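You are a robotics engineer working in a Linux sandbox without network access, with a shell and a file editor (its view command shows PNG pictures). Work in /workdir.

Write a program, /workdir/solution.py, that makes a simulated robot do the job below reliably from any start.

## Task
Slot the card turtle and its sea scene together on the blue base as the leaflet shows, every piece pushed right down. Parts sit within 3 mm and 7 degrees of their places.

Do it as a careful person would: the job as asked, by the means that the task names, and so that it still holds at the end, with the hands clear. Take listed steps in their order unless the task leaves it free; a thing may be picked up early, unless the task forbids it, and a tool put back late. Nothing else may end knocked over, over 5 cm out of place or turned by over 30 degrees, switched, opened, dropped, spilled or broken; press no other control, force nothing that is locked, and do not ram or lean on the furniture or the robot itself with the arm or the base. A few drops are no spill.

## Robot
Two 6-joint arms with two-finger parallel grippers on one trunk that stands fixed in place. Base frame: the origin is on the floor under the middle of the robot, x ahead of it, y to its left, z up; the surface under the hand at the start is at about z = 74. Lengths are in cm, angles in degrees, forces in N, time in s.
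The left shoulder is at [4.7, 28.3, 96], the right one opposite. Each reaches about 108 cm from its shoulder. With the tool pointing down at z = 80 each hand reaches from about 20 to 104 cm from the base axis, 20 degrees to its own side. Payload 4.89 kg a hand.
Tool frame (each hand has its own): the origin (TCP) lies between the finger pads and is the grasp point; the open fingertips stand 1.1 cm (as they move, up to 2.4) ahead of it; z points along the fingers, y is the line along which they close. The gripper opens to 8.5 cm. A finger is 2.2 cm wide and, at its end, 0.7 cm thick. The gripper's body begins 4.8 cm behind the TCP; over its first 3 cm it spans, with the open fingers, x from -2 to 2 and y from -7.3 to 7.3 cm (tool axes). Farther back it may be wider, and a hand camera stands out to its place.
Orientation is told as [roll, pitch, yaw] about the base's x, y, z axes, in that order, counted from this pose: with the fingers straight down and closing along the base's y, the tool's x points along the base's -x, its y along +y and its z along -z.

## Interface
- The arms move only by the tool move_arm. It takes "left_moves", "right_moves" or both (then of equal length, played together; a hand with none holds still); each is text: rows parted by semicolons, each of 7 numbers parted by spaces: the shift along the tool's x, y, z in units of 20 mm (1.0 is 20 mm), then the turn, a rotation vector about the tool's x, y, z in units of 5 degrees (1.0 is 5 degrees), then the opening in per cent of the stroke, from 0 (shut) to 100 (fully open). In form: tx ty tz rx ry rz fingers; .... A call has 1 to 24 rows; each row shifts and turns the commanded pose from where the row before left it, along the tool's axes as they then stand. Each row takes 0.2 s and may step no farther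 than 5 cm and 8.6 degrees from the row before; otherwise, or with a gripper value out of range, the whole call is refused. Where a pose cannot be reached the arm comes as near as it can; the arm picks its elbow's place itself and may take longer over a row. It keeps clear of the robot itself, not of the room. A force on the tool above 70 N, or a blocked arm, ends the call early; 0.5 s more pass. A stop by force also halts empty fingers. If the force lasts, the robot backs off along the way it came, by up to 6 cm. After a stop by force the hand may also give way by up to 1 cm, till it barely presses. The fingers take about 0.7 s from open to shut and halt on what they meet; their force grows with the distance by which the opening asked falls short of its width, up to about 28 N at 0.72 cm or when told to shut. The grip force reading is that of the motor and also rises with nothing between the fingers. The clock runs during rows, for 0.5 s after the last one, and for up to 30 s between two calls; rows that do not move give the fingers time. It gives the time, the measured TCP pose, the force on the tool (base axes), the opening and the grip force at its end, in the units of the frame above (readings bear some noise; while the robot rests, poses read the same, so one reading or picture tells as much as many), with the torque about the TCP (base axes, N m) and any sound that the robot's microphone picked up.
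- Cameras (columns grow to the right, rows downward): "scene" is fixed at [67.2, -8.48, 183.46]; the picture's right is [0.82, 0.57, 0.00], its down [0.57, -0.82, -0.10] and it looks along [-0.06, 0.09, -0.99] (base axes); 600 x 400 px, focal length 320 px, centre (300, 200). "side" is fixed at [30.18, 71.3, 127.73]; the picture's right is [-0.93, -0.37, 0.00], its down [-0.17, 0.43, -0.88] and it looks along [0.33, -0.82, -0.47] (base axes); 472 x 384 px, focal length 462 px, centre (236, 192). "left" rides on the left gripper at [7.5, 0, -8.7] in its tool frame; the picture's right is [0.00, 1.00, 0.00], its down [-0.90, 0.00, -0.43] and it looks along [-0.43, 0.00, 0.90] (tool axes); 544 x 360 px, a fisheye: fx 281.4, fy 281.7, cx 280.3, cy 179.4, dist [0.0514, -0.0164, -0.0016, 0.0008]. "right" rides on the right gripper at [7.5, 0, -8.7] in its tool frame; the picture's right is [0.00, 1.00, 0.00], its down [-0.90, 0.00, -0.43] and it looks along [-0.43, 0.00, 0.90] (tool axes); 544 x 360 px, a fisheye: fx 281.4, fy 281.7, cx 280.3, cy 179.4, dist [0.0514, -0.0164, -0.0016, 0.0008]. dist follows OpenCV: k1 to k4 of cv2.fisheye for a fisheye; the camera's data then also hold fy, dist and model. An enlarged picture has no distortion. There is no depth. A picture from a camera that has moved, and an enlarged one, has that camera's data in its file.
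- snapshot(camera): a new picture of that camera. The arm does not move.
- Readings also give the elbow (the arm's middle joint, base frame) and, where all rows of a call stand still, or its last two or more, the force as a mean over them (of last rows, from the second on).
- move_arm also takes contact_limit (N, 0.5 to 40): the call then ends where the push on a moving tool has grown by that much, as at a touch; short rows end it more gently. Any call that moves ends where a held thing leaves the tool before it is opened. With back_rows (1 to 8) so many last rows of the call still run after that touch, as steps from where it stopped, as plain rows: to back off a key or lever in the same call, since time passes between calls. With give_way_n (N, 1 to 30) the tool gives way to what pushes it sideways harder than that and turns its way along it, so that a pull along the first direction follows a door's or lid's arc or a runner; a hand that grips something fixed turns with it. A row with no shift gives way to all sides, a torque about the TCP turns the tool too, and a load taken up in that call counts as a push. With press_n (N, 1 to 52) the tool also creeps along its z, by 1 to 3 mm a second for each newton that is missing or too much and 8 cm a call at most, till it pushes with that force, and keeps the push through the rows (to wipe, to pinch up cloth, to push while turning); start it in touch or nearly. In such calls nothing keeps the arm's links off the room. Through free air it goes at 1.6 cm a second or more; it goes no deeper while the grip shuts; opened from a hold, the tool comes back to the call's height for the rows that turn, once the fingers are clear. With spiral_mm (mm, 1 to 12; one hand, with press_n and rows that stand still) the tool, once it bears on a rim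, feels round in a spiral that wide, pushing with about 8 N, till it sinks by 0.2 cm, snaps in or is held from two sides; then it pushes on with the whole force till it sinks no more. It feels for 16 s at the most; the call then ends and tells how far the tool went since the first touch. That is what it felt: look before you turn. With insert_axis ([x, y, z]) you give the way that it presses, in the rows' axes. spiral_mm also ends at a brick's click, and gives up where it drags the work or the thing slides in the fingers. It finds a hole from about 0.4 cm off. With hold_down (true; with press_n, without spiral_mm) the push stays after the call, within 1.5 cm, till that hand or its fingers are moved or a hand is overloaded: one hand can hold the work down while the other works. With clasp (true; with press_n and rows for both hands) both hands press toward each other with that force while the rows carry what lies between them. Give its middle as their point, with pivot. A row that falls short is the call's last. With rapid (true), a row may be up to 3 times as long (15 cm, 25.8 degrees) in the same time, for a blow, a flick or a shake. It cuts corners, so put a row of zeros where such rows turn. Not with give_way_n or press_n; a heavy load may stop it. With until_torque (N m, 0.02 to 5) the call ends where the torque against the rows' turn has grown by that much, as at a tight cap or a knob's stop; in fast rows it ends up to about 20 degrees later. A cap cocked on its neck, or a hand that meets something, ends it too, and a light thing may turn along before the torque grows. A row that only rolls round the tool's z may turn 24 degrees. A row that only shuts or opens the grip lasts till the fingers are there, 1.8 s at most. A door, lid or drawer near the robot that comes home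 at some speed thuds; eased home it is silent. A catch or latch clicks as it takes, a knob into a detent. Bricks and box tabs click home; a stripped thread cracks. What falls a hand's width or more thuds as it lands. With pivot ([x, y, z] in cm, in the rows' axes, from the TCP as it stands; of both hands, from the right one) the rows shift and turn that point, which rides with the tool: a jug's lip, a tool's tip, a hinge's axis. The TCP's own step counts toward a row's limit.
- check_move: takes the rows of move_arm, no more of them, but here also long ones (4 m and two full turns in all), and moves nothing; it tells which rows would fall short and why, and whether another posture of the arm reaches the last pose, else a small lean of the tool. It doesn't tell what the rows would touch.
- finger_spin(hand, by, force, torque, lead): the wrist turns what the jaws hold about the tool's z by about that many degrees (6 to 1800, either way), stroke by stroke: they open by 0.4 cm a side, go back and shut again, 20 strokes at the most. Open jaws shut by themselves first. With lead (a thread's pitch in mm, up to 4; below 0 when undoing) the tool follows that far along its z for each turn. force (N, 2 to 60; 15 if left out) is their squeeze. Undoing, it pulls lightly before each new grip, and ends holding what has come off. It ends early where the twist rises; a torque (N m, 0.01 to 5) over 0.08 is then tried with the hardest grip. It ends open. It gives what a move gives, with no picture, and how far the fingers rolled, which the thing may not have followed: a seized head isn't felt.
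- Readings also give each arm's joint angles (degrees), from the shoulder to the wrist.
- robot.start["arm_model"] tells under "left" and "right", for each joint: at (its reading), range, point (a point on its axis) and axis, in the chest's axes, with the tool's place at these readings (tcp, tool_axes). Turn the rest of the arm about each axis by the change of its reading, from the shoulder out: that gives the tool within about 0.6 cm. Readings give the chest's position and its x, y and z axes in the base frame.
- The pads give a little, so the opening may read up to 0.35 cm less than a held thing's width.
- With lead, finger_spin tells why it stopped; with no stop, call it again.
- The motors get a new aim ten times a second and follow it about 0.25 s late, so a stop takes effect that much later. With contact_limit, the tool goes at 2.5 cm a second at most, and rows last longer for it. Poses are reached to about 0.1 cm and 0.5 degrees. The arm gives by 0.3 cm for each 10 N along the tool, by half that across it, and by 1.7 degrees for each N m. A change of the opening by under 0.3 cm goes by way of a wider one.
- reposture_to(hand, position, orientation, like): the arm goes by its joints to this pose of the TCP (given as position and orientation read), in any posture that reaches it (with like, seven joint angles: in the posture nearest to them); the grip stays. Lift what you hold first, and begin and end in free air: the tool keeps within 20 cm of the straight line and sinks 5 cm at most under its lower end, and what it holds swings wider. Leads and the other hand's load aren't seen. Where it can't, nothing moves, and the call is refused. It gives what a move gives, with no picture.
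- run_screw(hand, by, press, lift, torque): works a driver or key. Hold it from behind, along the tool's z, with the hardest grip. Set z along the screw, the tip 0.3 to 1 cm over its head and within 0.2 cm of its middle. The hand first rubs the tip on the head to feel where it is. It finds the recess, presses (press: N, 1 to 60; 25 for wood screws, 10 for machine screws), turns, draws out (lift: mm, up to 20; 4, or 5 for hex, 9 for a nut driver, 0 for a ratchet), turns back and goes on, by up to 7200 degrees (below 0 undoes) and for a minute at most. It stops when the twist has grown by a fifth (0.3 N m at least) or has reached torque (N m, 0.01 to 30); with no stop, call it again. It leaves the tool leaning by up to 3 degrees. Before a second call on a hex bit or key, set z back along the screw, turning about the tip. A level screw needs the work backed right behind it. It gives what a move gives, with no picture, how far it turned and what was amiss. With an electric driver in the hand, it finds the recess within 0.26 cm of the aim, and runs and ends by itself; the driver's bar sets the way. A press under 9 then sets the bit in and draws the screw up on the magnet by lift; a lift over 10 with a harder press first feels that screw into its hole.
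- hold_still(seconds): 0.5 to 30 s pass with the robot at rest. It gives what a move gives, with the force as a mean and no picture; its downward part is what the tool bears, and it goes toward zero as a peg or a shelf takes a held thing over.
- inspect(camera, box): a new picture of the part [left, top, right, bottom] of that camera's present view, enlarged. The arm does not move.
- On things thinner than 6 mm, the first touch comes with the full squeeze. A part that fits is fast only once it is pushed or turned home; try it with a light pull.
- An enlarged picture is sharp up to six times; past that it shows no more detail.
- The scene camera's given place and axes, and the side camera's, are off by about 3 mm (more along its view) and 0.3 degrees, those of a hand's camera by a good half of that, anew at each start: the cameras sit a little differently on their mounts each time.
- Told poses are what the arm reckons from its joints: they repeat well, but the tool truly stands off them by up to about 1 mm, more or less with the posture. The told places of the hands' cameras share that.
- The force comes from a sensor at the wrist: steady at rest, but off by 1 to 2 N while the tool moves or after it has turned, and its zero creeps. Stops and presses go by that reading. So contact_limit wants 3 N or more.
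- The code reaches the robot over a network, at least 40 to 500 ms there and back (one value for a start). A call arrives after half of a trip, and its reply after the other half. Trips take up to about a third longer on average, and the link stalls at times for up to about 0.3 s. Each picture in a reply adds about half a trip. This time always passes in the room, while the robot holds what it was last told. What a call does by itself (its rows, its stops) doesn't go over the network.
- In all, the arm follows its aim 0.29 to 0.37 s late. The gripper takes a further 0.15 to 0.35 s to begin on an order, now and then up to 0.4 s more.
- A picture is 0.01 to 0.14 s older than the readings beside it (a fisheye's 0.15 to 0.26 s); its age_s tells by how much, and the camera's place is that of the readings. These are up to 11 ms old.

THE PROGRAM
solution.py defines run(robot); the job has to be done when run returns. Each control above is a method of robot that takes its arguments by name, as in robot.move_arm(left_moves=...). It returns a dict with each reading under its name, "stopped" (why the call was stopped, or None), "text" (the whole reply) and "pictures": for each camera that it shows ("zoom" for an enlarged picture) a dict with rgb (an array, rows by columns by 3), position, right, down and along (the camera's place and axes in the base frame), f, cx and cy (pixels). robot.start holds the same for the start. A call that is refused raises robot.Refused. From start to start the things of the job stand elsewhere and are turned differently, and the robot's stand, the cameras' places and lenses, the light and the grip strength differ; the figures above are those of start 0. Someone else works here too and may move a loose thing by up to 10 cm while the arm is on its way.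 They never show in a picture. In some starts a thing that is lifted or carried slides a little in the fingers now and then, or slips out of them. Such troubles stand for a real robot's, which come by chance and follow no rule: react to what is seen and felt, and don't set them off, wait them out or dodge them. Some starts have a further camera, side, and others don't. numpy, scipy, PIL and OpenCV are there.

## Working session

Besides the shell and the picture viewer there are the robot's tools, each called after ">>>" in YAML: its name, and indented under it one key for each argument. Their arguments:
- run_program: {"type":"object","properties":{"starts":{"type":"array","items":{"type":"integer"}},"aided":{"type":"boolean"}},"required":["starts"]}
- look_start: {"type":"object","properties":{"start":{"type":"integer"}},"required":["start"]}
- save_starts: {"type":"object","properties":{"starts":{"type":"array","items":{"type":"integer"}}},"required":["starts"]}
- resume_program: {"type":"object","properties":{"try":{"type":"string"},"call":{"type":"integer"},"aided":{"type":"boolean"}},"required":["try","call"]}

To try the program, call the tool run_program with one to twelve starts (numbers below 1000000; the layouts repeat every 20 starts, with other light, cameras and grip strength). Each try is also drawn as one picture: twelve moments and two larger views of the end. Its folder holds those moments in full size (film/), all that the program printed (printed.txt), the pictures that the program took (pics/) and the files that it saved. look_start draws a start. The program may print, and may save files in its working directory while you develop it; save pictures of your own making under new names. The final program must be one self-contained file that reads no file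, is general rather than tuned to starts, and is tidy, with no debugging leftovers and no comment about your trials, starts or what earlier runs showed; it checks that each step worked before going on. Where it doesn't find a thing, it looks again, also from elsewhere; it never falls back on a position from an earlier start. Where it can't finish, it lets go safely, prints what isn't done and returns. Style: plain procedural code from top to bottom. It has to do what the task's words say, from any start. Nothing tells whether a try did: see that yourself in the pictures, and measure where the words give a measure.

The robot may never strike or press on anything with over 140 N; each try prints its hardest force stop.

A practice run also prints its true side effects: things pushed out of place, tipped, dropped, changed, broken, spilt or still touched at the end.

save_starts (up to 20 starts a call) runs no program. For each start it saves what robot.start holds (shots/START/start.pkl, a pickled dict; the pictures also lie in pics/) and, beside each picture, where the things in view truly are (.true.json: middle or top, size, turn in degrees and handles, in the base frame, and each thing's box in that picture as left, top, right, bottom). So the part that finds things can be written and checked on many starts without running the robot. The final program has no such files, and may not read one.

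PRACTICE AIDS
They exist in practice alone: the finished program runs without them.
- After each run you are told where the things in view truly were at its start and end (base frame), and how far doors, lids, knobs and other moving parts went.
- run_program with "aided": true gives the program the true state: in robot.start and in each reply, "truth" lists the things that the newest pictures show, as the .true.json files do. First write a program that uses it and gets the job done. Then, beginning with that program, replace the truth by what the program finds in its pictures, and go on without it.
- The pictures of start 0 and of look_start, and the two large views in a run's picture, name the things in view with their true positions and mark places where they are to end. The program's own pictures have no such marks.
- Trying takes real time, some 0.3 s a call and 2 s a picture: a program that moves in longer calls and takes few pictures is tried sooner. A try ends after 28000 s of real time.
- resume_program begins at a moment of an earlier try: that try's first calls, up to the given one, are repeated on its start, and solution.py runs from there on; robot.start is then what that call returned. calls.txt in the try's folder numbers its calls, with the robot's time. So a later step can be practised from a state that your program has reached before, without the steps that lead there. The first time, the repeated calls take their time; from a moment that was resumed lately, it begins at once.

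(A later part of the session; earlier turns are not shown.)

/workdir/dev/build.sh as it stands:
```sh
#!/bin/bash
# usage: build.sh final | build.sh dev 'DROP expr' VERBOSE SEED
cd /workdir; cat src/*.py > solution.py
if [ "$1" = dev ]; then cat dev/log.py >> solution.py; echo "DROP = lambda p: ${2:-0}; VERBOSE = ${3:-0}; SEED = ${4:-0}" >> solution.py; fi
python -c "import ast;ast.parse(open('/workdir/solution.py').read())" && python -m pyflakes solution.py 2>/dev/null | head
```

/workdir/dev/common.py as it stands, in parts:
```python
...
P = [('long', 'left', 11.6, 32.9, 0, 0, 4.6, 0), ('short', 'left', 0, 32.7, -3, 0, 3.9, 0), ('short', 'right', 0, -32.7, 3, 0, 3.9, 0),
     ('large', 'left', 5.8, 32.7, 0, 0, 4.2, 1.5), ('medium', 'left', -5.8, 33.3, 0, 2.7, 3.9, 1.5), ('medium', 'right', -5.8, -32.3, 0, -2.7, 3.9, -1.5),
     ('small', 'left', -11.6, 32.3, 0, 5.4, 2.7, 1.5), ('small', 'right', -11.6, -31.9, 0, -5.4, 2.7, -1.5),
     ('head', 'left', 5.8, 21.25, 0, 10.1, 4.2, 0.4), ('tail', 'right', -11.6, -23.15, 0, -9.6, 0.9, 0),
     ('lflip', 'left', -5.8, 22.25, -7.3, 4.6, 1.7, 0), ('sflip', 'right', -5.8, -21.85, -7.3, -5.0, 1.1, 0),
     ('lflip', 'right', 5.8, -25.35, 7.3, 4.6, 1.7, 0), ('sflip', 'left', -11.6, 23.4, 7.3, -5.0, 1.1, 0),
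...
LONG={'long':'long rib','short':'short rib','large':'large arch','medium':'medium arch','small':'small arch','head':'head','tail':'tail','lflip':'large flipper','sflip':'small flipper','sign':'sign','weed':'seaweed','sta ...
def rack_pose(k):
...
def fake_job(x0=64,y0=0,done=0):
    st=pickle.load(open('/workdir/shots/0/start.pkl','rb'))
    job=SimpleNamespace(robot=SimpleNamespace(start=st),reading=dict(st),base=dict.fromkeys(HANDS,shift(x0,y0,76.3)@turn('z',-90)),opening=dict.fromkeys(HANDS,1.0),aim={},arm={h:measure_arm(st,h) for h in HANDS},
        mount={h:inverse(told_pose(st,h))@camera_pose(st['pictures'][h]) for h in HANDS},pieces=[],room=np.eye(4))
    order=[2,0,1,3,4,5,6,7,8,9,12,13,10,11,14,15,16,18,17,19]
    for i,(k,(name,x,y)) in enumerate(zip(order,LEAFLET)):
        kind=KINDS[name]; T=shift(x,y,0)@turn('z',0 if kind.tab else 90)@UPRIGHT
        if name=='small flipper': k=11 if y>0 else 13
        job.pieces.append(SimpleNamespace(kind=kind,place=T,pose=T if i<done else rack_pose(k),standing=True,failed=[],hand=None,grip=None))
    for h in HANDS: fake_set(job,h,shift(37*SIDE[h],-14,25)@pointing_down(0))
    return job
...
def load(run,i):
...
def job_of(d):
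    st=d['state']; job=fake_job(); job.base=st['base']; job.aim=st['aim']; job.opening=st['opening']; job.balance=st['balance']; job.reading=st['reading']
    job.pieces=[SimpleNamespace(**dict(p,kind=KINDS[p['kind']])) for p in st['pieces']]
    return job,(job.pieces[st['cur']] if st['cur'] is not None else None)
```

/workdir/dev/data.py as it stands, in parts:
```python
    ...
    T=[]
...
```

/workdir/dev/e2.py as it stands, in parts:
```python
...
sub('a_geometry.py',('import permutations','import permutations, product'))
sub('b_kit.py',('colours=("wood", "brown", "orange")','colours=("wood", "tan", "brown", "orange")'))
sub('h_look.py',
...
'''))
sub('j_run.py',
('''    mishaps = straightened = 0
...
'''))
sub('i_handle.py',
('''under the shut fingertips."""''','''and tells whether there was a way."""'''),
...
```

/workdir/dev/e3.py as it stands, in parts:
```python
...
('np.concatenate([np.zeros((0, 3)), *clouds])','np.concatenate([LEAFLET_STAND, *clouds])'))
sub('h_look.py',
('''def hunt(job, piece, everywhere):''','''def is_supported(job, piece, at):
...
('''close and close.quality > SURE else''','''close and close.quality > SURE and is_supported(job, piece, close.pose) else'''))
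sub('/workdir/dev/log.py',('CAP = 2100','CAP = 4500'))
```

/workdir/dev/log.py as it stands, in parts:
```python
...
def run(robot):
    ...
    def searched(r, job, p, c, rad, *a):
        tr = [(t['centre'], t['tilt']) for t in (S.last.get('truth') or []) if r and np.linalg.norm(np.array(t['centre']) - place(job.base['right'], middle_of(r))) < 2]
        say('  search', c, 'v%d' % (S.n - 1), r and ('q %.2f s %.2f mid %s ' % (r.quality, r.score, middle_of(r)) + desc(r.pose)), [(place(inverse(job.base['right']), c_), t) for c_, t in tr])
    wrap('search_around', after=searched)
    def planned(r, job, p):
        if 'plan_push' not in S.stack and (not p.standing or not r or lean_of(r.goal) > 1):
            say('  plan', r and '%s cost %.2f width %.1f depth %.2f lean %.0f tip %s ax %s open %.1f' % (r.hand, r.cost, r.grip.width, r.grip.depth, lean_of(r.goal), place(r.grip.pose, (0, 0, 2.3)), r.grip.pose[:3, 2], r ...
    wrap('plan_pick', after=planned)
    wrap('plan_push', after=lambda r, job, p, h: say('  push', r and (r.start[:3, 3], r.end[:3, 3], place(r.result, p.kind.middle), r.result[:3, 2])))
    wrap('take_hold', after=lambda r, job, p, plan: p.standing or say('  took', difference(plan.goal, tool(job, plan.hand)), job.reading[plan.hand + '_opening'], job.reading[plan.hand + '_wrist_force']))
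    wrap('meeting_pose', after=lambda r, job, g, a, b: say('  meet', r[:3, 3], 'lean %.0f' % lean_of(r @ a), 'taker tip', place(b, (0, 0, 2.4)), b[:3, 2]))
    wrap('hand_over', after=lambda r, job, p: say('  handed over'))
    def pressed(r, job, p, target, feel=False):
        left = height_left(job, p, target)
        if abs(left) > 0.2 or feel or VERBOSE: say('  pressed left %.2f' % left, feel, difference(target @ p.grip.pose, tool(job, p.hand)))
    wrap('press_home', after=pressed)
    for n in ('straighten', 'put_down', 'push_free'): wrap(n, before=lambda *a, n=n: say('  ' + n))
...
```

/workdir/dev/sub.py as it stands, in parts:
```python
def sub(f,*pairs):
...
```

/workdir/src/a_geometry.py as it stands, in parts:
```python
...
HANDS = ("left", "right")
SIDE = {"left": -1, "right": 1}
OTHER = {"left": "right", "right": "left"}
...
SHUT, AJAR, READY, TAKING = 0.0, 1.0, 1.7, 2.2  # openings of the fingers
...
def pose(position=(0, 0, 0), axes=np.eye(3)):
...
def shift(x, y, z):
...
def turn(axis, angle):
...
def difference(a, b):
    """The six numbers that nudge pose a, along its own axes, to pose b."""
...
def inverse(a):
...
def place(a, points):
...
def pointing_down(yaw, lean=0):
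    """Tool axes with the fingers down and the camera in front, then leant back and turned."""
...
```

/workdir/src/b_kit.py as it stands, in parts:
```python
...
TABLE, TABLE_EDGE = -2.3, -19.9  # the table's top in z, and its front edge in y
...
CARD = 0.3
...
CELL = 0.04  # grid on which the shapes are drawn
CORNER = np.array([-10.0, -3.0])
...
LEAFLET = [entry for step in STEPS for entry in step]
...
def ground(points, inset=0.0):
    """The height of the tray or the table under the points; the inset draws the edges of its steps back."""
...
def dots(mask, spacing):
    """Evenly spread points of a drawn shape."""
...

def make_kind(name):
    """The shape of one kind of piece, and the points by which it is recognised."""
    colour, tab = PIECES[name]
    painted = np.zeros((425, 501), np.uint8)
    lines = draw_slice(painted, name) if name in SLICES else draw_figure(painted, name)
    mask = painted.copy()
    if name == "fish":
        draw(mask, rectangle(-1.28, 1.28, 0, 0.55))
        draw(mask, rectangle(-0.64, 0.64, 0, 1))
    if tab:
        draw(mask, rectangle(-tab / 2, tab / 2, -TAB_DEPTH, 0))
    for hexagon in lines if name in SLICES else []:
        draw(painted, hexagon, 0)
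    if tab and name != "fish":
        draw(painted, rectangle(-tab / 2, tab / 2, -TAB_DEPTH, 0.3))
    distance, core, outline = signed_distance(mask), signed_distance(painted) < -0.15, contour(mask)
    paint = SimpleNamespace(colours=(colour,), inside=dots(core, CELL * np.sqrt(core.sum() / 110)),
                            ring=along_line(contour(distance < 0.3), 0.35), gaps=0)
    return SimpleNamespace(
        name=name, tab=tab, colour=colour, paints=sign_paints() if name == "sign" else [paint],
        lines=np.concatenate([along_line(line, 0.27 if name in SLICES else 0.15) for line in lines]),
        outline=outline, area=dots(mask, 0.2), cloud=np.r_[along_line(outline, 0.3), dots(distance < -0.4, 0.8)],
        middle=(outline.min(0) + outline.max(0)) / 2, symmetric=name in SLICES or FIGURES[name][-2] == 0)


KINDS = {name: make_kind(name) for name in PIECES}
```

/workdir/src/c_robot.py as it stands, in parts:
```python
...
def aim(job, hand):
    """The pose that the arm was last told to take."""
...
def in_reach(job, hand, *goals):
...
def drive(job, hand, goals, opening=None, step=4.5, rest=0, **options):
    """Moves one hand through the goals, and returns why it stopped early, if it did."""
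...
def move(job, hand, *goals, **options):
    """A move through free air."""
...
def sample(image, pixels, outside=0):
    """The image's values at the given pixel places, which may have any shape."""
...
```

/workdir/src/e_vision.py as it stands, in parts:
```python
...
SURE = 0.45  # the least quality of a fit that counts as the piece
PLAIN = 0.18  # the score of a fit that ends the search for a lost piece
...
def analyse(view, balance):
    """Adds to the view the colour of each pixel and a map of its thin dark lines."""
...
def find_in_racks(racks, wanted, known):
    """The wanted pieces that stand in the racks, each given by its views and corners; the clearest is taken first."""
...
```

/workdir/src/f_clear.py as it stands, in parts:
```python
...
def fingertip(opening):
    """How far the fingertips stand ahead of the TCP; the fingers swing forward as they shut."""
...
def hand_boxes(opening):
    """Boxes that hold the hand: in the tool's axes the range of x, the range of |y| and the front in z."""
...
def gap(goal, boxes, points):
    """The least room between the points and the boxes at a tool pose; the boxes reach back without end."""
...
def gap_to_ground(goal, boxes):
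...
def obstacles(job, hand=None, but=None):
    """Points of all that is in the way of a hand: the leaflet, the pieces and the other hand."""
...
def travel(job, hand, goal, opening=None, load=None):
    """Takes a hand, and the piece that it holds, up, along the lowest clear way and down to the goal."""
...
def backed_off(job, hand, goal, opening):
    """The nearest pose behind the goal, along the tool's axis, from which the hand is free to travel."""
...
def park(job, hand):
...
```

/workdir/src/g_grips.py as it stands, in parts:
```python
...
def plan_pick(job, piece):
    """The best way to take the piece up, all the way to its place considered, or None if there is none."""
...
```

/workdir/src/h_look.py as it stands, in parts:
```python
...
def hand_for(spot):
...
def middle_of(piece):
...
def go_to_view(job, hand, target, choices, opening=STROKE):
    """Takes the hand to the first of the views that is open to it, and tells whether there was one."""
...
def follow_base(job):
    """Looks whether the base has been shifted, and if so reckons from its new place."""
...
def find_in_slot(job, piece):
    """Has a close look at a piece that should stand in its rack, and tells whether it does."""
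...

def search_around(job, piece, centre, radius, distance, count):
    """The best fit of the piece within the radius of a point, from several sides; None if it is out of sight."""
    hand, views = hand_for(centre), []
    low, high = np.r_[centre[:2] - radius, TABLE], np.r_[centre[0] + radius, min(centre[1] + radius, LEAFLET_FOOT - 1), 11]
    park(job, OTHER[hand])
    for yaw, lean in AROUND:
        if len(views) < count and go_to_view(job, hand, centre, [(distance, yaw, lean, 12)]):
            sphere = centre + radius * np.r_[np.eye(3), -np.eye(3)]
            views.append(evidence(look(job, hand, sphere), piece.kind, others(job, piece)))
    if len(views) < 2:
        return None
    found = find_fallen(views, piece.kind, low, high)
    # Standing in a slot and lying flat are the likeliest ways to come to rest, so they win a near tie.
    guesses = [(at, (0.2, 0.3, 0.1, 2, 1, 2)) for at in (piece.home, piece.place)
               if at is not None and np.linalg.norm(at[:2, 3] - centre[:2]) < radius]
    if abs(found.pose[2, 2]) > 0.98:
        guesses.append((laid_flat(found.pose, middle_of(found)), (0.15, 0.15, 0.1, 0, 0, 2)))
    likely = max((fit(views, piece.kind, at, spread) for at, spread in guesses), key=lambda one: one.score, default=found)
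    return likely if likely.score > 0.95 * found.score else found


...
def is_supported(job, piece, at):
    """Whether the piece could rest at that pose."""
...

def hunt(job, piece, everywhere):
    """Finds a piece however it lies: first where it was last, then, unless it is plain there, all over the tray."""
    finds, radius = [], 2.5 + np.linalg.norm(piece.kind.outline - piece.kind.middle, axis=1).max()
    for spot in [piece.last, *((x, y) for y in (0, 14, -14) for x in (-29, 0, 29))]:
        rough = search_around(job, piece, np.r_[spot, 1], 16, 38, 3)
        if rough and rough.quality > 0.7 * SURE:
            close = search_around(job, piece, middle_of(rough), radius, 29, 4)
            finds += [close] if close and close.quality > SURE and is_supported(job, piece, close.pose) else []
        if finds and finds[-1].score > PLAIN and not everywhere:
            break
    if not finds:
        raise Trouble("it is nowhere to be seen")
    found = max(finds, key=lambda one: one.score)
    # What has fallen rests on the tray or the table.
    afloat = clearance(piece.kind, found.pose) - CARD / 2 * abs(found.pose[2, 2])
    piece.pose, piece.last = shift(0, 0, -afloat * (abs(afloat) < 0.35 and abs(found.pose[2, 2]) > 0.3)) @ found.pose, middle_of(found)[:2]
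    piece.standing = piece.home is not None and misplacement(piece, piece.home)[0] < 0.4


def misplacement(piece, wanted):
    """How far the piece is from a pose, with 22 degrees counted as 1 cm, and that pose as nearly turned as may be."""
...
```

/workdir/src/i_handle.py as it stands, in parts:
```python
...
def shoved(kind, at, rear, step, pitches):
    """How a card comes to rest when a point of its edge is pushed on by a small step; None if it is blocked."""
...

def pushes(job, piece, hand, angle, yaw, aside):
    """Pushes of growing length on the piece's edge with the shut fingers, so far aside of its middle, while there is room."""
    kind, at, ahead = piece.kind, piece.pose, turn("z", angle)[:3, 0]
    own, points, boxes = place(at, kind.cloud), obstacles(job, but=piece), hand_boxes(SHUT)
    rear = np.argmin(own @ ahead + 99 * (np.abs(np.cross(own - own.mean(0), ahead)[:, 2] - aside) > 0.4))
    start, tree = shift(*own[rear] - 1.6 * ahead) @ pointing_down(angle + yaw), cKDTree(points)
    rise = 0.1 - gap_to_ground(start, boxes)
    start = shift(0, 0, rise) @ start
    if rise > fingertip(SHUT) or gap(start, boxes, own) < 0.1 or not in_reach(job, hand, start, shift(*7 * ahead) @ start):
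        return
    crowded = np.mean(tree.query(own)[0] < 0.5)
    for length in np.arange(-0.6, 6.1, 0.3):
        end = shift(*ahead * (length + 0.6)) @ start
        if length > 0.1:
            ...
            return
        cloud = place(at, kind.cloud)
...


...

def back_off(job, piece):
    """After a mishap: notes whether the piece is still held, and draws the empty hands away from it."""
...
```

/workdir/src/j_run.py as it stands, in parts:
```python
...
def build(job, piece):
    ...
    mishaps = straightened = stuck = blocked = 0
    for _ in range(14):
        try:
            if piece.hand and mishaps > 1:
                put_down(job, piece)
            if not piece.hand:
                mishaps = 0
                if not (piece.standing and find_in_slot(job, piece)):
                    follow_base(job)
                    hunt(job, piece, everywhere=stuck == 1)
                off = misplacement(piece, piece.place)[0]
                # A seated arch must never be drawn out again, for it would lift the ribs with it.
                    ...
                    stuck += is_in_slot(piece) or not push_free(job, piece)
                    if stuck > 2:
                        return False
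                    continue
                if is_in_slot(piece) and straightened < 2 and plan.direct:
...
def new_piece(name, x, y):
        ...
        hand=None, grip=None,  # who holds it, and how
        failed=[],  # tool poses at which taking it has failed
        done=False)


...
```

```bash
cd /workdir && grep -n -B14 -A12 "did not get there" runs/032_start55/printed.txt | cut -c1-220; cat > /tmp/v.py <<'EOF'
exec(open('/workdir/dev/common.py').read())
np.set_printoptions(precision=2,suppress=True,linewidth=200)
for i in (98,99,100,101,102):
    d=load('032_start55',i); r=d['state']['reading']; print(i,d['tag'],d['hand'],r['t'],r['right_position'],r['right_orientation'],r['right_joint angles'],r['left_position'],r['left_orientation'],r['left_joint angles'])
EOF
python /tmp/v.py; awk '$2>1160 && $2<1190' runs/032_start55/calls.txt | tr '\n' ';'; grep -l "did not get there" runs/02[5-9]*/printed.txt runs/03*/printed.txt
```

```text
48-1004   fit looks_seated small flipper [ 0.   -0.    0.   -0.01  0.   -0.  ] q 0.00 s 0.00 v85
49-1004   NOT SEATED? small flipper
50-1012 == large flipper [-4.6 -7.3] v87 real 2127
51-1047 == small flipper [ 5.  -7.3] v90 real 2190
52-1068   DROP [-13.89  -8.74   7.  ]
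53-small flipper: dropped on purpose
54-1087   base [ 0.02 -0.03]
55-1104   search [-18.52 -10.23   1.  ] v94 q 1.20 s 0.41 mid [-15.56  -8.81   0.76] at [-15.06  -8.84   0.07] u[0.7  0.06 0.71] n[ 0.02 -1.    0.07] []
56-1130   search [-15.56  -8.81   0.76] v98 q 1.85 s 0.49 mid [-15.57  -8.77   0.69] at [-15.06  -8.78   0.  ] u[0.7  0.02 0.72] n[ 0.01 -1.    0.03] []
57-1130   plan left cost 1.51 width 0.3 depth 1.90 lean 31 tip [ 0.25  0.94 -0.  ] ax [-0.26 -0.97 -0.  ] open 2.0
58-1144   took [ 0.05  0.06 -0.01 -0.25 -0.08  0.26] 0.28 [-0.4, 0.2, 0.4]
59-1163   fit observe small flipper [-0.03  0.04  0.    0.    0.    3.38] q 1.11 s 0.38 v99
60-1173 == sign [ 0.  10.1] v101 real 2406
61-1177   off ['build', 'find_in_slot', 'travel'] right [32.97  5.57 34.04] [ 14.52   9.21  -5.81  -6.88   1.68 -17.8 ]
62:Looking from elsewhere: the right hand did not get there
63-1212 == seaweed [-10.8  10.1] v104 real 2482
64-1243 == seaweed [10.8 10.1] v107 real 2551
65-1264   DROP [17.06 10.93 13.47]
66-seaweed: dropped on purpose
67-1282   base [ 0.03 -0.03]
68-1301   search [19.69 11.23  1.  ] v111 q 1.31 s 1.11 mid [10.13  8.63  0.18] at [14.3   7.68  0.18] u[ 0.22  0.98 -0.  ] n[-0. -0.  1.] []
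69-1329   search [10.13  8.63  0.18] v115 q 1.82 s 1.57 mid [10.15  8.66  0.14] at [14.33  7.73  0.14] u[0.22 0.98 0.  ] n[0. 0. 1.] []
70-1329   plan right cost 4.13 width 4.8 depth 0.15 lean 0 tip [ 0.    3.   -0.33] ax [ 0.  0. -1.] open 6.2
71-1347   took [ 0.   -0.07 -0.05  0.01  0.1  -0.17] 4.84 [0.0, 0.3, 1.8]
72-1349   meet [24.8   8.18  4.05] lean 45 taker tip [ 0.    6.01 -0.  ] [ 0. -1. -0.]
73-1380   handed over
74-1396   fit observe seaweed [ 0.17 -0.26  0.    0.    0.   -0.09] q 1.83 s 0.98 v116
98 build hunt search_around left 1130.5 [50.0, -39.9, 101.23] [0.0, 0.0, -0.1] [-15.0, -6.9, 0.0, 115.9, 108.9, 90.0, -14.9] [56.81, 14.5, 96.43] [0.1, -10.0, -130.1] [11.2, 15.5, 0.0, 98.4, 109.1, 81.2, -119.2]
99 build insert observe right 1163.2 [40.89, -19.0, 91.28] [0.0, -19.9, 35.1] [9.4, -9.8, 0.0, 143.2, 151.5, 81.5, -24.3] [56.63, -8.77, 82.56] [-0.1, 15.1, -90.0] [38.3, 45.8, 0.0, 71.6, 107.8, 101.7, -50.8]
100 build right 1172.7 [40.88, -19.01, 91.28] [0.0, -19.9, 35.1] [9.4, -9.8, 0.0, 143.2, 151.5, 81.5, -24.3] [56.65, -10.09, 82.85] [0.1, 18.6, -90.0] [39.9, 48.4, 0.0, 66.2, 102.5, 104.2, -48.6]
101 build find_in_slot right 1179.9 [69.98, -37.95, 99.03] [-0.2, -22.0, 20.2] [-12.9, 13.7, 0.0, 105.3, 137.8, 78.4, -31.1] [56.66, -10.09, 82.85] [0.0, 18.6, -90.0] [39.9, 48.4, 0.0, 66.2, 102.5, 104.2, -48.6]
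102 build insert observe left 1201.5 [74.12, -2.92, 89.41] [-0.2, 0.1, 90.0] [20.1, 45.2, 0.0, 63.2, 108.5, 90.2, -69.9] [58.39, 8.14, 95.58] [-0.3, -19.9, -34.9] [18.1, 14.5, 0.0, 109.8, 143.3, 84.0, -15.9]
594 1161.8 s move_arm;595 1163.2 s move_arm;596 1163.3 s inspect;597 1164.6 s move_arm;598 1166.9 s move_arm;599 1168.9 s move_arm;600 1169.8 s move_arm;601 1171.4 s move_arm;602 1172.7 s move_arm;603 1172.8 s inspect;604 1174.9 s move_arm;605 1176.6 s move_arm;606 1178.5 s move_arm;607 1179.9 s move_arm;608 1180.0 s inspect;609 1181.3 s move_arm;610 1184.0 s move_arm;611 1185.4 s move_arm;612 1188.2 s move_arm;613 1189.5 s move_arm;runs/032_start55/printed.txt
```

```bash
cd /workdir && cat > /tmp/e.py <<'EOF'
exec(open('/workdir/dev/sub.py').read())
sub('b_kit.py',
('''        outline=outline, area=dots(mask, 0.2),''','''        outline=outline, distance=distance, area=dots(mask, 0.2),
       '''),
('''def make_kind(name):''','''def depth_in(kind, points):
    """How far inside the piece's outline the points lie, given in its own frame."""
    return -sample(kind.distance, (points[:, :2] - CORNER) / CELL, outside=9)


def make_kind(name):'''))
sub('i_handle.py',
(('def pushes(','def back_off('),'''def overlap(kind, at, points):
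    """How deep the points reach into the card."""
    local = place(inverse(at), points)
    return np.max(depth_in(kind, local) * (np.abs(local[:, 2]) < 0.45))


def first_touch(piece, tree, ahead, aside):
    """The point of the card on which a push bears, and where the fingertips are set down for it; None if there is none."""
    own = place(piece.pose, piece.kind.cloud)
    if aside is not None:
        index = np.argmin(own @ ahead + 99 * (np.abs(np.cross(own - own.mean(0), ahead)[:, 2] - aside) > 0.4))
        return piece.kind.cloud[index], own[index] - 1.6 * ahead
    borne = (depth_in(piece.kind, piece.kind.cloud) > 0.4) & (own[:, 2] - ground(own, 0.5) < 0.3)
    if abs(piece.pose[2, 2]) < 0.99 or not borne.any():
        return None
    index = np.argmax(np.minimum(tree.query(own)[0], 2.2) - 0.2 * own @ ahead + 99 * borne)
    return piece.kind.cloud[index], own[index]


def pushes(job, piece, hand, angle, yaw, aside):
    """Pushes of growing length with the shut fingers, while there is room.

    They bear on the card's edge, so far aside of its middle, or else (None) on its face, to drag it along.
    """
    kind, at, ahead, dragging = piece.kind, piece.pose, turn("z", angle)[:3, 0], aside is None
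    own, points, boxes = place(at, kind.cloud), obstacles(job, but=piece), hand_boxes(SHUT)
    tree = cKDTree(points)
    touch = first_touch(piece, tree, ahead, aside)
    if touch is None:
        return
    start = shift(*touch[1]) @ pointing_down(angle + yaw)
    rise = 0.1 + dragging * (CARD - 0.1) - gap_to_ground(start, boxes)
    start = shift(0, 0, rise) @ start
    if not in_reach(job, hand, start, shift(*7 * ahead) @ start) or not dragging and (
            rise > fingertip(SHUT) or gap(start, boxes, own) < 0.1):
        return
    crowded, caught = np.mean(tree.query(own)[0] < 0.5), overlap(kind, at, points)
    mark = np.r_[middle_of(piece)[:2], 3 * ahead[:2], 9 if dragging else 1.2 * aside]
    for length in np.arange(-0.6, 6.1, 0.3):
        end = shift(*ahead * (length + 0.6)) @ start
        if length > 0.1:
            # A card rides up or down a step of the tray, but keeps its lean against another piece.
            at = shoved(kind, at, touch[0], 0.3 * ahead, (0,) if crowded or dragging else range(-5, 6))
        if at is None or gap(end, boxes, points) < 0.2 or gap_to_ground(end, boxes) < 0.05:
            return
        if dragging and ground(end[:3, 3], 0.3) < ground(start[:3, 3]) or caught < 0.3 < overlap(kind, at, points) - 0.05:
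            return
        cloud = place(at, kind.cloud)
        room = tree.query(cloud)[0]
        if np.mean(room < 0.5) > crowded + 0.02 or place(inverse(job.room), cloud.mean(0))[1] < TABLE_EDGE + 2.3:
            return
        if length > 0.8:
            merit = min(room.min(), 4) + 3 * cloud[:, 2].mean() + ground(cloud).mean() + (1 if aside else -0.1) * length - dragging
            yield SimpleNamespace(merit=merit, start=start, end=end, result=at, dragging=dragging, mark=mark)


def best_pushes(job, piece, hand, asides):
    """The best push from each side that has not been tried yet, the most promising first."""
    options = [max((push for yaw in (0, 90, 180, 270) for push in pushes(job, piece, hand, angle, yaw, aside)),
                   key=lambda push: push.merit, default=None) for angle, aside in product(range(0, 360, 15), asides)]
    options = [push for push in options if push and all(np.linalg.norm(push.mark - tried) > 1.5 for tried in piece.pushed)]
    return sorted(options, key=lambda push: -push.merit)


def plan_push(job, piece, hand):
    """A straight push after which the piece can be taken, else one that turns it or gains room, else None."""
    lying = piece.pose
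    for push in best_pushes(job, piece, hand, (0, None)):
        piece.pose = push.result
        plan, piece.pose = plan_pick(job, piece), lying
        if plan:
            return push
    return next(iter(best_pushes(job, piece, hand, (-1.3, 0, 1.3, None))), None)


def push_free(job, piece):
    """Pushes a piece that the fingers cannot take towards where they can, and tells whether there was a way."""
    hand = hand_for(middle_of(piece))
    push = plan_push(job, piece, hand)
    if push is None:
        return False
    piece.pushed.append(push.mark)
    park(job, OTHER[hand])
    travel(job, hand, backed_off(job, hand, push.start, SHUT), SHUT)
    drive(job, hand, [shift(0, 0, 0.6) @ push.start], step=0.5, contact_limit=5)
    felt = drive(job, hand, [shift(0, 0, -0.5) @ push.start], step=0.12, contact_limit=4)
    way = push.end[:3, 3] - push.start[:3, 3]
    if push.dragging:
        drive(job, hand, [shift(*way) @ aim(job, hand)], step=0.15, press_n=3)
        move(job, hand, shift(0, 0, 0.5) @ aim(job, hand))
    else:
        if felt:
            drive(job, hand, [shift(0, 0, 0.04) @ aim(job, hand)])
        drive(job, hand, [shift(*way) @ aim(job, hand)], step=0.3, contact_limit=6)
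    piece.last = place(push.result, piece.kind.middle)[:2]
    move(job, hand, shift(*-0.5 * way / np.linalg.norm(way)) @ aim(job, hand), shift(0, 0, 8) @ aim(job, hand), step=1.5)
    return True


'''))
sub('h_look.py',
('''def search_around(job, piece, centre, radius, distance, count):''','''def search_around(job, piece, centre, radius, distance, count, attempt):'''),
('''go_to_view(job, hand, centre, [(distance, yaw, lean, 12)]):
            sphere''','''go_to_view(job, hand, centre, [(distance, yaw + (0, 25, -25)[attempt], lean, 12)]):
            sphere'''),
(('def hunt(','    found = max(finds'),'''def hunt(job, piece, attempt):
    """Looks for a piece however it lies, and tells whether it was found.

    It begins where the piece was last and goes on over the whole tray, unless the piece is plain to see.
    """
    follow_base(job)
    finds, radius = [], 2.5 + np.linalg.norm(piece.kind.outline - piece.kind.middle, axis=1).max()
    for spot in [piece.last, *((x, y) for y in (0, 14, -14) for x in (-29, 0, 29))]:
        rough = search_around(job, piece, np.r_[spot, 1], 16, 38, 3, attempt)
        if rough and rough.quality > 0.7 * SURE:
            close = search_around(job, piece, middle_of(rough), radius, 29, 4, attempt)
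            finds += [close] if close and close.quality > SURE and is_supported(job, piece, close.pose) else []
        if finds and finds[-1].score > PLAIN and attempt != 1:
            break
    if not finds:
        print("%s: it is nowhere to be seen" % piece.kind.name)
        return False
'''),
('''    piece.standing = piece.home is not None and misplacement(piece, piece.home)[0] < 0.4
''','''    piece.standing = piece.home is not None and misplacement(piece, piece.home)[0] < 0.4
    return True
'''))
sub('j_run.py',
('''    for _ in range(14):
        try:
''','''    for _ in range(14):
        if stuck > 2:
            break
        try:
'''),
('''                if not (piece.standing and find_in_slot(job, piece)):
                    follow_base(job)
                    hunt(job, piece, everywhere=stuck == 1)
''','''                if not (piece.standing and find_in_slot(job, piece) or hunt(job, piece, attempt=stuck)):
                    piece.standing, stuck = False, stuck + 1
                    continue
'''),
('''                    if stuck > 2:
                        return False
''',''),
('''        failed=[],  # tool poses at which taking it has failed
''','''        failed=[], pushed=[],  # the tool poses at which taking it has failed, and the pushes tried on it
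'''))
sub('/workdir/dev/common.py',("failed=[],hand=None","failed=[],pushed=[],hand=None"),("SimpleNamespace(**dict(p,kind=KINDS[p['kind']]))","SimpleNamespace(**dict(dict(pushed=[]),**dict(p,kind=KINDS[p['kind']])))"))
sub('/workdir/dev/log.py',("r and (r.start[:3, 3], r.end[:3, 3], place","r and (r.dragging, r.start[:3, 3], r.end[:3, 3], place"))
EOF
python /tmp/e.py; cat > /tmp/v.py <<'EOF'
exec(open('/workdir/dev/common.py').read())
import time
np.set_printoptions(precision=2,suppress=True,linewidth=200)
d=load('032_start61',55); job,piece=job_of(d); job.room=np.eye(4)
piece.pose=pose((-6.12,0.08,0.15),np.array([[0,-1,0],[1,0,0],[0,0,1.]])); piece.standing=False; piece.failed=[]
for k in range(4):
    t=time.time(); pl=plan_pick(job,piece); print(middle_of(piece),pl and pl.cost)
    if pl: break
    p=plan_push(job,piece,'left'); print(p and (p.dragging,p.start[:3,3],p.end[:3,3],place(p.result,piece.kind.middle),p.merit),time.time()-t)
    if not p: break
    piece.pushed.append(p.mark); piece.pose=shift(*0.6*(p.end-p.start)[:3,3])@piece.pose if p.dragging else p.result
EOF
python /tmp/v.py; sed -n 1,200p dev/t_slide.py | head -40; head -30 dev/t_survey.py
```

```text
[-8.82  0.08  0.15] None
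(True, array([-8.72,  2.08,  2.69]), array([-13.22,   2.08,   2.69]), array([-12.72,   0.08,   0.15]), np.float64(0.9513829368647921)) 3.62597393989563
[-11.52   0.08   0.15] None
(False, array([-8.17,  5.67,  2.49]), array([-11.17,   0.47,   2.49]), array([-14.22,  -4.6 ,   0.15]), np.float64(3.0373043925404373)) 7.020138740539551
[-14.22  -4.6    0.15] 4.683105967258123
exec(open('/workdir/dev/common.py').read())
def mk(p,mid,u,n):
    T=pose((0,0,0),Rotation.from_matrix(np.c_[u,np.cross(n,u),n]).as_matrix()); T=shift(*mid)@T@shift(*-p.kind.middle)
    return shift(0,0,CARD/2*abs(T[2,2])-clearance(p.kind,T))@T
for run_,i,mid,u,n in (('016_start21',65,(-32.1,-14.52,-0.64),(1,-.03,-.02),(0,.57,-.82)),('016_start21',65,(-32.2,-15.88,-1.05),(-1,.01,0),(0,-.42,.91)),('016_start21',65,(-32.19,-16.08,-1.57),(-1,.01,0),(0,-.23,.97)),('016_start28',83,(22.72,-8.79,0.09),(-.98,-.21,0),(0,0,1))):
  job,p=job_of(load(run_,i)); p.pose=mk(p,mid,u,n); p.failed=[]; print('--',middle_of(p))
  for it in range(7):
    t=time.time(); r=plan_pick(job,p); print('pick',r and (r.cost,r.grip.width,r.grip.depth,lean_of(r.goal)))
    if r: break
    s=plan_push(job,p,hand_for(middle_of(p)))
    if not s: print('no push'); break
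    p.pose=s.result; p.failed.append(s.start); print('%.2f'%s.merit,s.start[:3,3],s.end[:3,3],middle_of(p),p.pose[:3,2],time.time()-t)
exec(open('/workdir/dev/common.py').read())
for run in sys.argv[1:]:
    racks={}; t0=time.time()
    for h in HANDS:
        V=[]
        for i in range(12,18):
            d=load(run,i)
            if d['hand']==h: analyse(d['view'],d['balance']); V.append(d['view'])
        x=sorted([17*SIDE[h],41*SIDE[h]]); racks[h]=(V,(x[0],-14,0),(x[1],14,12))
    F=find_in_racks(racks,[n for n,_,_ in LEAFLET],[]); out=[]
    for f in F:
        k=min(range(20),key=lambda k:np.linalg.norm(rack_pose(k)[:2,3]-f.pose[:2,3])); e=difference(rack_pose(k),f.pose)
        good=LONG[P[k][0]]==f.kind.name and np.abs(e[:3]).max()<0.4 and np.abs(e[3:]).max()<5
        out.append('%s %.2f'%(P[k][0] if good else 'BAD '+f.kind.name+'@'+P[k][0]+str(e),f.score))
    print(run,len(F),'%.0fs'%(time.time()-t0),', '.join(out),flush=True)
```

```bash
cd /workdir && cat > dev/t_survey2.py <<'EOF'
exec(open('/workdir/dev/common.py').read())
import glob,os
gain=np.exp(np.array(eval(sys.argv[1])))
runs=sys.argv[2:] or [os.path.basename(r) for r in sorted(glob.glob('/workdir/runs/0[123]*_start*')) if os.path.basename(r)[:3] in ('015','016','025','028','032')]
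for run in runs:
    racks={}
    for h in HANDS:
        V=[]
        for i in range(10,19):
            d=load(run,i)
            if d['hand']==h and d['tag']=='survey' and len(V)<3: analyse(d['view'],d['balance']*gain); V.append(d['view'])
        c=[np.array([29*SIDE[h],y,2]) for y in (-10,10)]; racks[h]=(V,c[0]-(12,4,2),c[1]+(12,4,10))
    F=find_in_racks(racks,[n for n,_,_ in LEAFLET],[]); out=[]
    for f in sorted(F,key=lambda f:f.quality):
        k=min(range(20),key=lambda k:np.linalg.norm(rack_pose(k)[:2,3]-f.pose[:2,3])); e=difference(rack_pose(k),f.pose)
        good=LONG[P[k][0]]==f.kind.name and np.abs(e[:3]).max()<0.5
        if not good or len(out)<3: out.append('%s %.2f'%(P[k][0] if good else 'BAD '+f.kind.name+'@'+P[k][0]+str(e.round(1)),f.quality))
    print(run[-7:],len(F),', '.join(out),flush=True)
EOF
nohup python dev/t_survey2.py '[0,0,0]' > /tmp/survey0.txt 2>&1 &
cd /workdir && python dev/resume.py 'piece.pushed = []; piece.standing = False; piece.last = np.array([-9., 0]); print(build(job, piece)); raise TimeoutError' 0 032_start61:54
```

```text
032_start61 ['287', '570.5', 's', 'inspect'] build hunt search_around 570.3
```

>>> resume_program:
  try: "032_start61"
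  call: 287

```text
start 61: the program ran to its end; ended at 1155 s after 257 calls; force stops 0; side effects: none; picture: runs/036_start61/film.png
truly, at the start (base frame, cm): long shell rib middle [70.6, 34.9, 79.2], turned -90.0 degrees; short shell rib middle [59.0, 34.7, 78.9], turned -90.0 degrees; short shell rib middle [59.0, -30.7, 78.9], turned -90.0 degrees; large shell arch middle [64.8, 34.7, 78.7], turned -90.0 degrees; medium shell arch middle [53.2, 35.3, 78.5], turned -90.0 degrees; medium shell arch middle [53.2, -30.3, 78.5], turned -90.0 degrees; small shell arch middle [47.4, 34.3, 78.0], turned -90.0 degrees; small shell arch middle [47.4, -29.9, 78.0], turned -90.0 degrees; turtle head middle [64.8, 23.7, 78.9], turned -90.0 degrees; turtle tail middle [47.4, -21.3, 77.4], turned -90.0 degrees; large flipper middle [53.2, 24.0, 77.6], turned -90.0 degrees; large flipper middle [64.8, -23.5, 77.6], turned -90.0 degrees; small flipper middle [47.4, 25.3, 77.2], turned -90.0 degrees; small flipper middle [53.2, -20.0, 77.2], turned -90.0 degrees; seaweed frond middle [70.6, 21.7, 80.7], turned -90.0 degrees; seaweed frond middle [70.6, -20.3, 80.7], turned -90.0 degrees
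truly, at the end (base frame, cm): long shell rib middle [58.9, 2.0, 79.2], turned -91.0 degrees; short shell rib middle [55.9, 2.0, 78.9], turned -91.0 degrees; short shell rib middle [61.9, 2.0, 78.9], turned -91.0 degrees; large shell arch middle [58.9, 2.0, 79.7], turned -180.0 degrees; medium shell arch middle [59.0, 4.7, 79.5], turned -180.0 degrees; medium shell arch middle [58.9, -0.7, 79.5], turned -180.0 degrees; small shell arch middle [59.0, 7.4, 79.0], turned -180.0 degrees; small shell arch middle [47.4, -29.9, 78.0], turned -90.0 degrees; turtle head middle [64.8, 23.7, 78.9], turned -90.0 degrees; turtle tail middle [47.4, -21.3, 77.4], turned -90.0 degrees; large flipper middle [53.2, 24.0, 77.6], turned -90.0 degrees; large flipper middle [64.8, -23.5, 77.6], turned -90.0 degrees; small flipper middle [47.4, 25.3, 77.2], turned -90.0 degrees; small flipper middle [53.2, -20.0, 77.2], turned -90.0 degrees; seaweed frond middle [70.6, 21.7, 80.7], turned -90.0 degrees; seaweed frond middle [70.6, -20.3, 80.7], turned -90.0 degrees
........................................................................................................................................................................................................................................................................................................................................................................................................................................................................................................................................................................................................................................................................................................................................................................................................................................................................................................................................................................................................................................................................................................................................................................................................................................................................................................................................................................................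...........................................................................................................................................................................................................................................................................................................................................................................................................................................................................................................................................................................................................................................................................................................................................................................................................................................................................................................................................................................................................................................................................................................................................................................................................
```

```bash
cd /workdir; d=$(ls -d runs/*_start61 | tail -1); echo $d; grep -v "^\.\.\.\.\." $d/printed.txt | sed 's/array//g; s/  */ /g' | cut -c1-200; cat /tmp/survey0.txt
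```

```text
runs/036_start61
 570 == small arch [-5.4 0. ] v0 real 0
 577 base [ 0.05 -0. ]
 594 search [-9. 0. 1.] v3 q 1.13 s 0.85 mid [-8.83 0.08 0.08] at [-6.13 0.05 0.08] u[0.01 1. 0. ] n[-0. 0. 1.] []
 622 search [-8.83 0.08 0.08] v7 q 1.84 s 1.43 mid [-8.78 0.05 0.18] at [-6.08 0.04 0.18] u[ 0.01 1. -0. ] n[-0. 0. 1.] []
 622 plan None
 622 push_free
 622 push (True, ([-8.67, 2.05, 2.69]), ([-13.17, 2.05, 2.69]), ([-12.68, 0.05, 0.15]), ([-0., 0., 1.]))
 636 drv [-8.74 2.03 3.28] [0.4, 0.1, -0.5] 0.0 
 638 drv [-8.72 2.03 2.66] [-0.2, 0.2, 0.5] 0.0 stopped in row 9 (left hand): the force on the too
 646 drv [-13.39 2.09 2.63] [-0.2, -0.1, 0.5] 0.0 
 647 drv [-13.37 2.09 3.09] [0.0, 0.1, -0.3] 0.0 
 650 drv [-13.33 2.06 11.09] [-0.1, 0.0, -0.3] 0.0 
 654 base [0.02 0. ]
 670 search [-12.68 0.05 1. ] v11 q 1.01 s 0.86 mid [-12.11 0.37 0.06] at [-9.41 0.47 0.06] u[ 0.04 -1. -0. ] n[ 0. -0. -1.] []
 698 search [-12.11 0.37 0.06] v15 q 1.78 s 1.54 mid [-12.08 0.3 0.15] at [-9.39 0.4 0.15] u[ 0.04 -1. -0. ] n[ 0. 0. -1.] []
 698 plan None
 698 push_free
 698 push (False, ([-9.58, 6.12, 2.49]), ([-11.29, -0.26, 2.49]), ([-13.64, -5.5 , 0.15]), ([ 0., 0., -1.]))
 715 drv [-9.58 6.13 3.1 ] [0.0, 0.2, 0.5] 0.0 
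 718 drv [-9.58 6.13 2.34] [-0.2, 0.0, 0.2] 0.0 stopped in row 10 (left hand): the force on the to
 719 drv [-9.58 6.13 2.34] [-0.3, -0.2, -0.4] 0.0 
 724 drv [-11.23 -0.24 2.4 ] [0.3, 0.0, -0.1] 0.0 
 726 drv [-11.27 -0.21 10.34] [0.0, -0.3, 0.0] 0.0 
 732 base [0.12 0. ]
 748 search [-13.64 -5.5 1. ] v19 q 0.92 s 0.72 mid [-14.35 -4.31 -0.23] at [-12.03 -5.19 0.82] u[-0.3 -0.94 -0.13] n[ 0.41 -0.01 -0.91] []
 775 search [-14.35 -4.31 -0.23] v23 q 1.71 s 1.43 mid [-14.36 -4.34 -0.25] at [-12.04 -5.21 0.82] u[-0.3 -0.95 -0.12] n[ 0.41 -0.01 -0.91] []
 775 plan None
 775 push_free
 775 push (False, ([-13.68, -10.64, 2.49]), ([-13.68, -9.14, 2.49]), ([-14.36, -3.44, -0.17]), ([ 0.41, -0.01, -0.91]))
 793 drv [-13.58 -10.68 3.07] [-0.3, 0.1, 0.0] 0.0 
 796 drv [-13.61 -10.71 2.36] [0.7, -0.2, 0.5] 0.0 stopped in row 10 (left hand): the force on the to
 796 drv [-13.61 -10.72 2.36] [0.4, 0.1, 0.1] 0.0 
 798 drv [-13.64 -9.19 2.36] [-0.1, 0.4, -0.3] 0.0 
 800 drv [-13.59 -9.2 10.37] [-0.1, 0.6, 0.1] 0.0 
 805 base [ 0.06 -0.02]
 821 search [-14.36 -3.44 1. ] v27 q 0.87 s 0.68 mid [-14.45 -3.81 -0.17] at [-12.14 -4.57 0.99] u[0.25 0.96 0.14] n[-0.45 -0.01 0.89] []
 849 search [-14.45 -3.81 -0.17] v31 q 1.60 s 1.31 mid [-14.58 -3.8 -0.25] at [-12.12 -4.44 0.66] u[0.22 0.97 0.09] n[-0.35 -0.01 0.94] []
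 849 plan None
 849 push_free
 849 push (False, ([-12.97, 1.7 , 2.49]), ([-12.97, -4.9 , 2.49]), ([-14.57, -9.8 , -0.16]), ([-0.36, -0.01, 0.93]))
 860 drv [-12.97 1.64 3.07] [-0.3, -0.2, -0.3] 0.0 
 862 drv [-12.96 1.69 2.35] [0.0, 0.1, 0.2] 0.0 stopped in row 10 (left hand): the force on the to
 863 drv [-12.96 1.69 2.35] [-0.1, 0.1, 0.0] 0.0 
 868 drv [-12.99 -4.92 2.33] [0.3, -0.3, 0.1] 0.0 
 871 drv [-12.91 -4.89 10.35] [-0.2, -0.1, -0.1] 0.0 
 876 base [ 0.05 -0.05]
 892 search [-14.57 -9.8 1. ] v35 q 0.86 s 0.67 mid [-14.38 -9.29 -0.15] at [-12.15 -10.31 0.97] u[-0.34 -0.93 -0.17] n[ 0.45 0. -0.89] []
 920 search [-14.38 -9.29 -0.15] v39 q 1.60 s 1.33 mid [-14.42 -9.3 -0.2 ] at [-12.05 -10.23 0.71] u[0.32 0.94 0.12] n[-0.36 -0. 0.93] []
 920 plan None
 920 push_free
 920 push (False, ([-13.53, -15.72, 0.99]), ([-13.53, -14.22, 0.99]), ([-14.45, -8.4 , -0.14]), ([-0.26, -0. , 0.97]))
 938 drv [-13.52 -15.72 1.64] [-0.2, -0.3, 0.3] 0.0 
 940 drv [-13.52 -15.74 0.48] [0.2, 0.4, 0.0] 0.0 
 942 drv [-13.57 -15.67 0.49] [-1.1, -0.2, -0.5] 0.0 stopped in row 3 (left hand): the force on the too
 944 drv [-13.56 -15.68 8.44] [-0.4, 0.0, -0.6] 0.0 
 949 base [0.07 0. ]
 964 search [-14.45 -8.4 1. ] v43 q 0.89 s 0.70 mid [-14.38 -9.29 -0.16] at [-12.14 -10.3 0.96] u[-0.33 -0.93 -0.17] n[ 0.45 0. -0.89] []
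 992 search [-14.38 -9.29 -0.16] v47 q 1.64 s 1.35 mid [-14.44 -9.31 -0.2 ] at [-12.08 -10.24 0.72] u[-0.32 -0.94 -0.13] n[ 0.36 0. -0.93] []
 992 plan None
 992 push_free
 992 push (False, ([-13.55, -3.91, 2.49]), ([-13.55, -5.41, 2.49]), ([-14.48, -10.21, -0.14]), ([ 0.26, 0. , -0.96]))
1004 drv [-13.55 -3.95 3.13] [0.2, 0.3, 0.1] 0.0 
1006 drv [-13.53 -3.89 2.34] [-0.6, -0.7, 0.8] 0.0 stopped in row 10 (left hand): the force on the to
1007 drv [-13.53 -3.89 2.34] [-0.5, -0.4, -0.2] 0.0 
1009 drv [-13.54 -5.38 2.37] [0.5, 0.8, -0.1] 0.0 
1011 drv [-13.57 -5.4 10.31] [0.0, 0.3, 0.0] 0.0 
1016 base [ 0.05 -0.03]
1032 search [-14.48 -10.21 1. ] v51 q 0.80 s 0.60 mid [-14.37 -9.72 -0.12] at [-12.24 -10.93 1.01] u[0.39 0.89 0.22] n[-0.47 -0.01 0.88] []
1060 search [-14.37 -9.72 -0.12] v55 q 1.51 s 1.24 mid [-14.49 -9.72 -0.21] at [-12.16 -10.79 0.65] u[-0.37 -0.92 -0.14] n[ 0.35 -0. -0.94] []
1060 plan left cost 4.98 width 5.1 depth 0.80 lean 18 tip [-2.03 2.19 0.94] ax [0.4 0.14 0.91] open 6.5
1077 took [-0.08 -0.05 -0.07 0.19 -0.18 -0.26] 5.15 [-0.2, -1.7, 0.7]
1079 meet [-27.27 -4.89 8.46] lean 49 taker tip [ 1.5 3.01 -0. ] [ 0. -1. -0.]
1111 handed over
True
TIME CAP
start10 20 coral 1.09, small 1.12, long 1.17
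start11 20 long 0.88, coral 1.12, small 1.13
start14 20 coral 1.03, long 1.05, small 1.16
start15 20 long 1.00, coral 1.11, small 1.17
start17 20 long 0.88, small 1.07, short 1.13
start18 20 long 0.95, coral 0.99, small 1.11
start19 20 long 0.98, coral 1.15, small 1.21
_start6 20 long 1.08, coral 1.18, small 1.20
start20 20 coral 1.11, long 1.16, small 1.18
start21 20 long 1.01, coral 1.04, small 1.11
start22 20 long 1.03, coral 1.21, small 1.22
start23 20 long 0.96, coral 1.08, small 1.18
start24 20 small 0.99, long 1.01, coral 1.11
start25 20 long 0.97, coral 1.05, small 1.16
start27 20 long 0.89, small 1.10, coral 1.13
start28 20 small 1.01, long 1.03, small 1.05
start26 20 coral 1.13, long 1.14, small 1.18
start29 20 long 0.99, coral 1.02, small 1.12
start30 20 long 0.95, small 1.09, coral 1.11
start31 20 small 1.04, small 1.10, long 1.11
```

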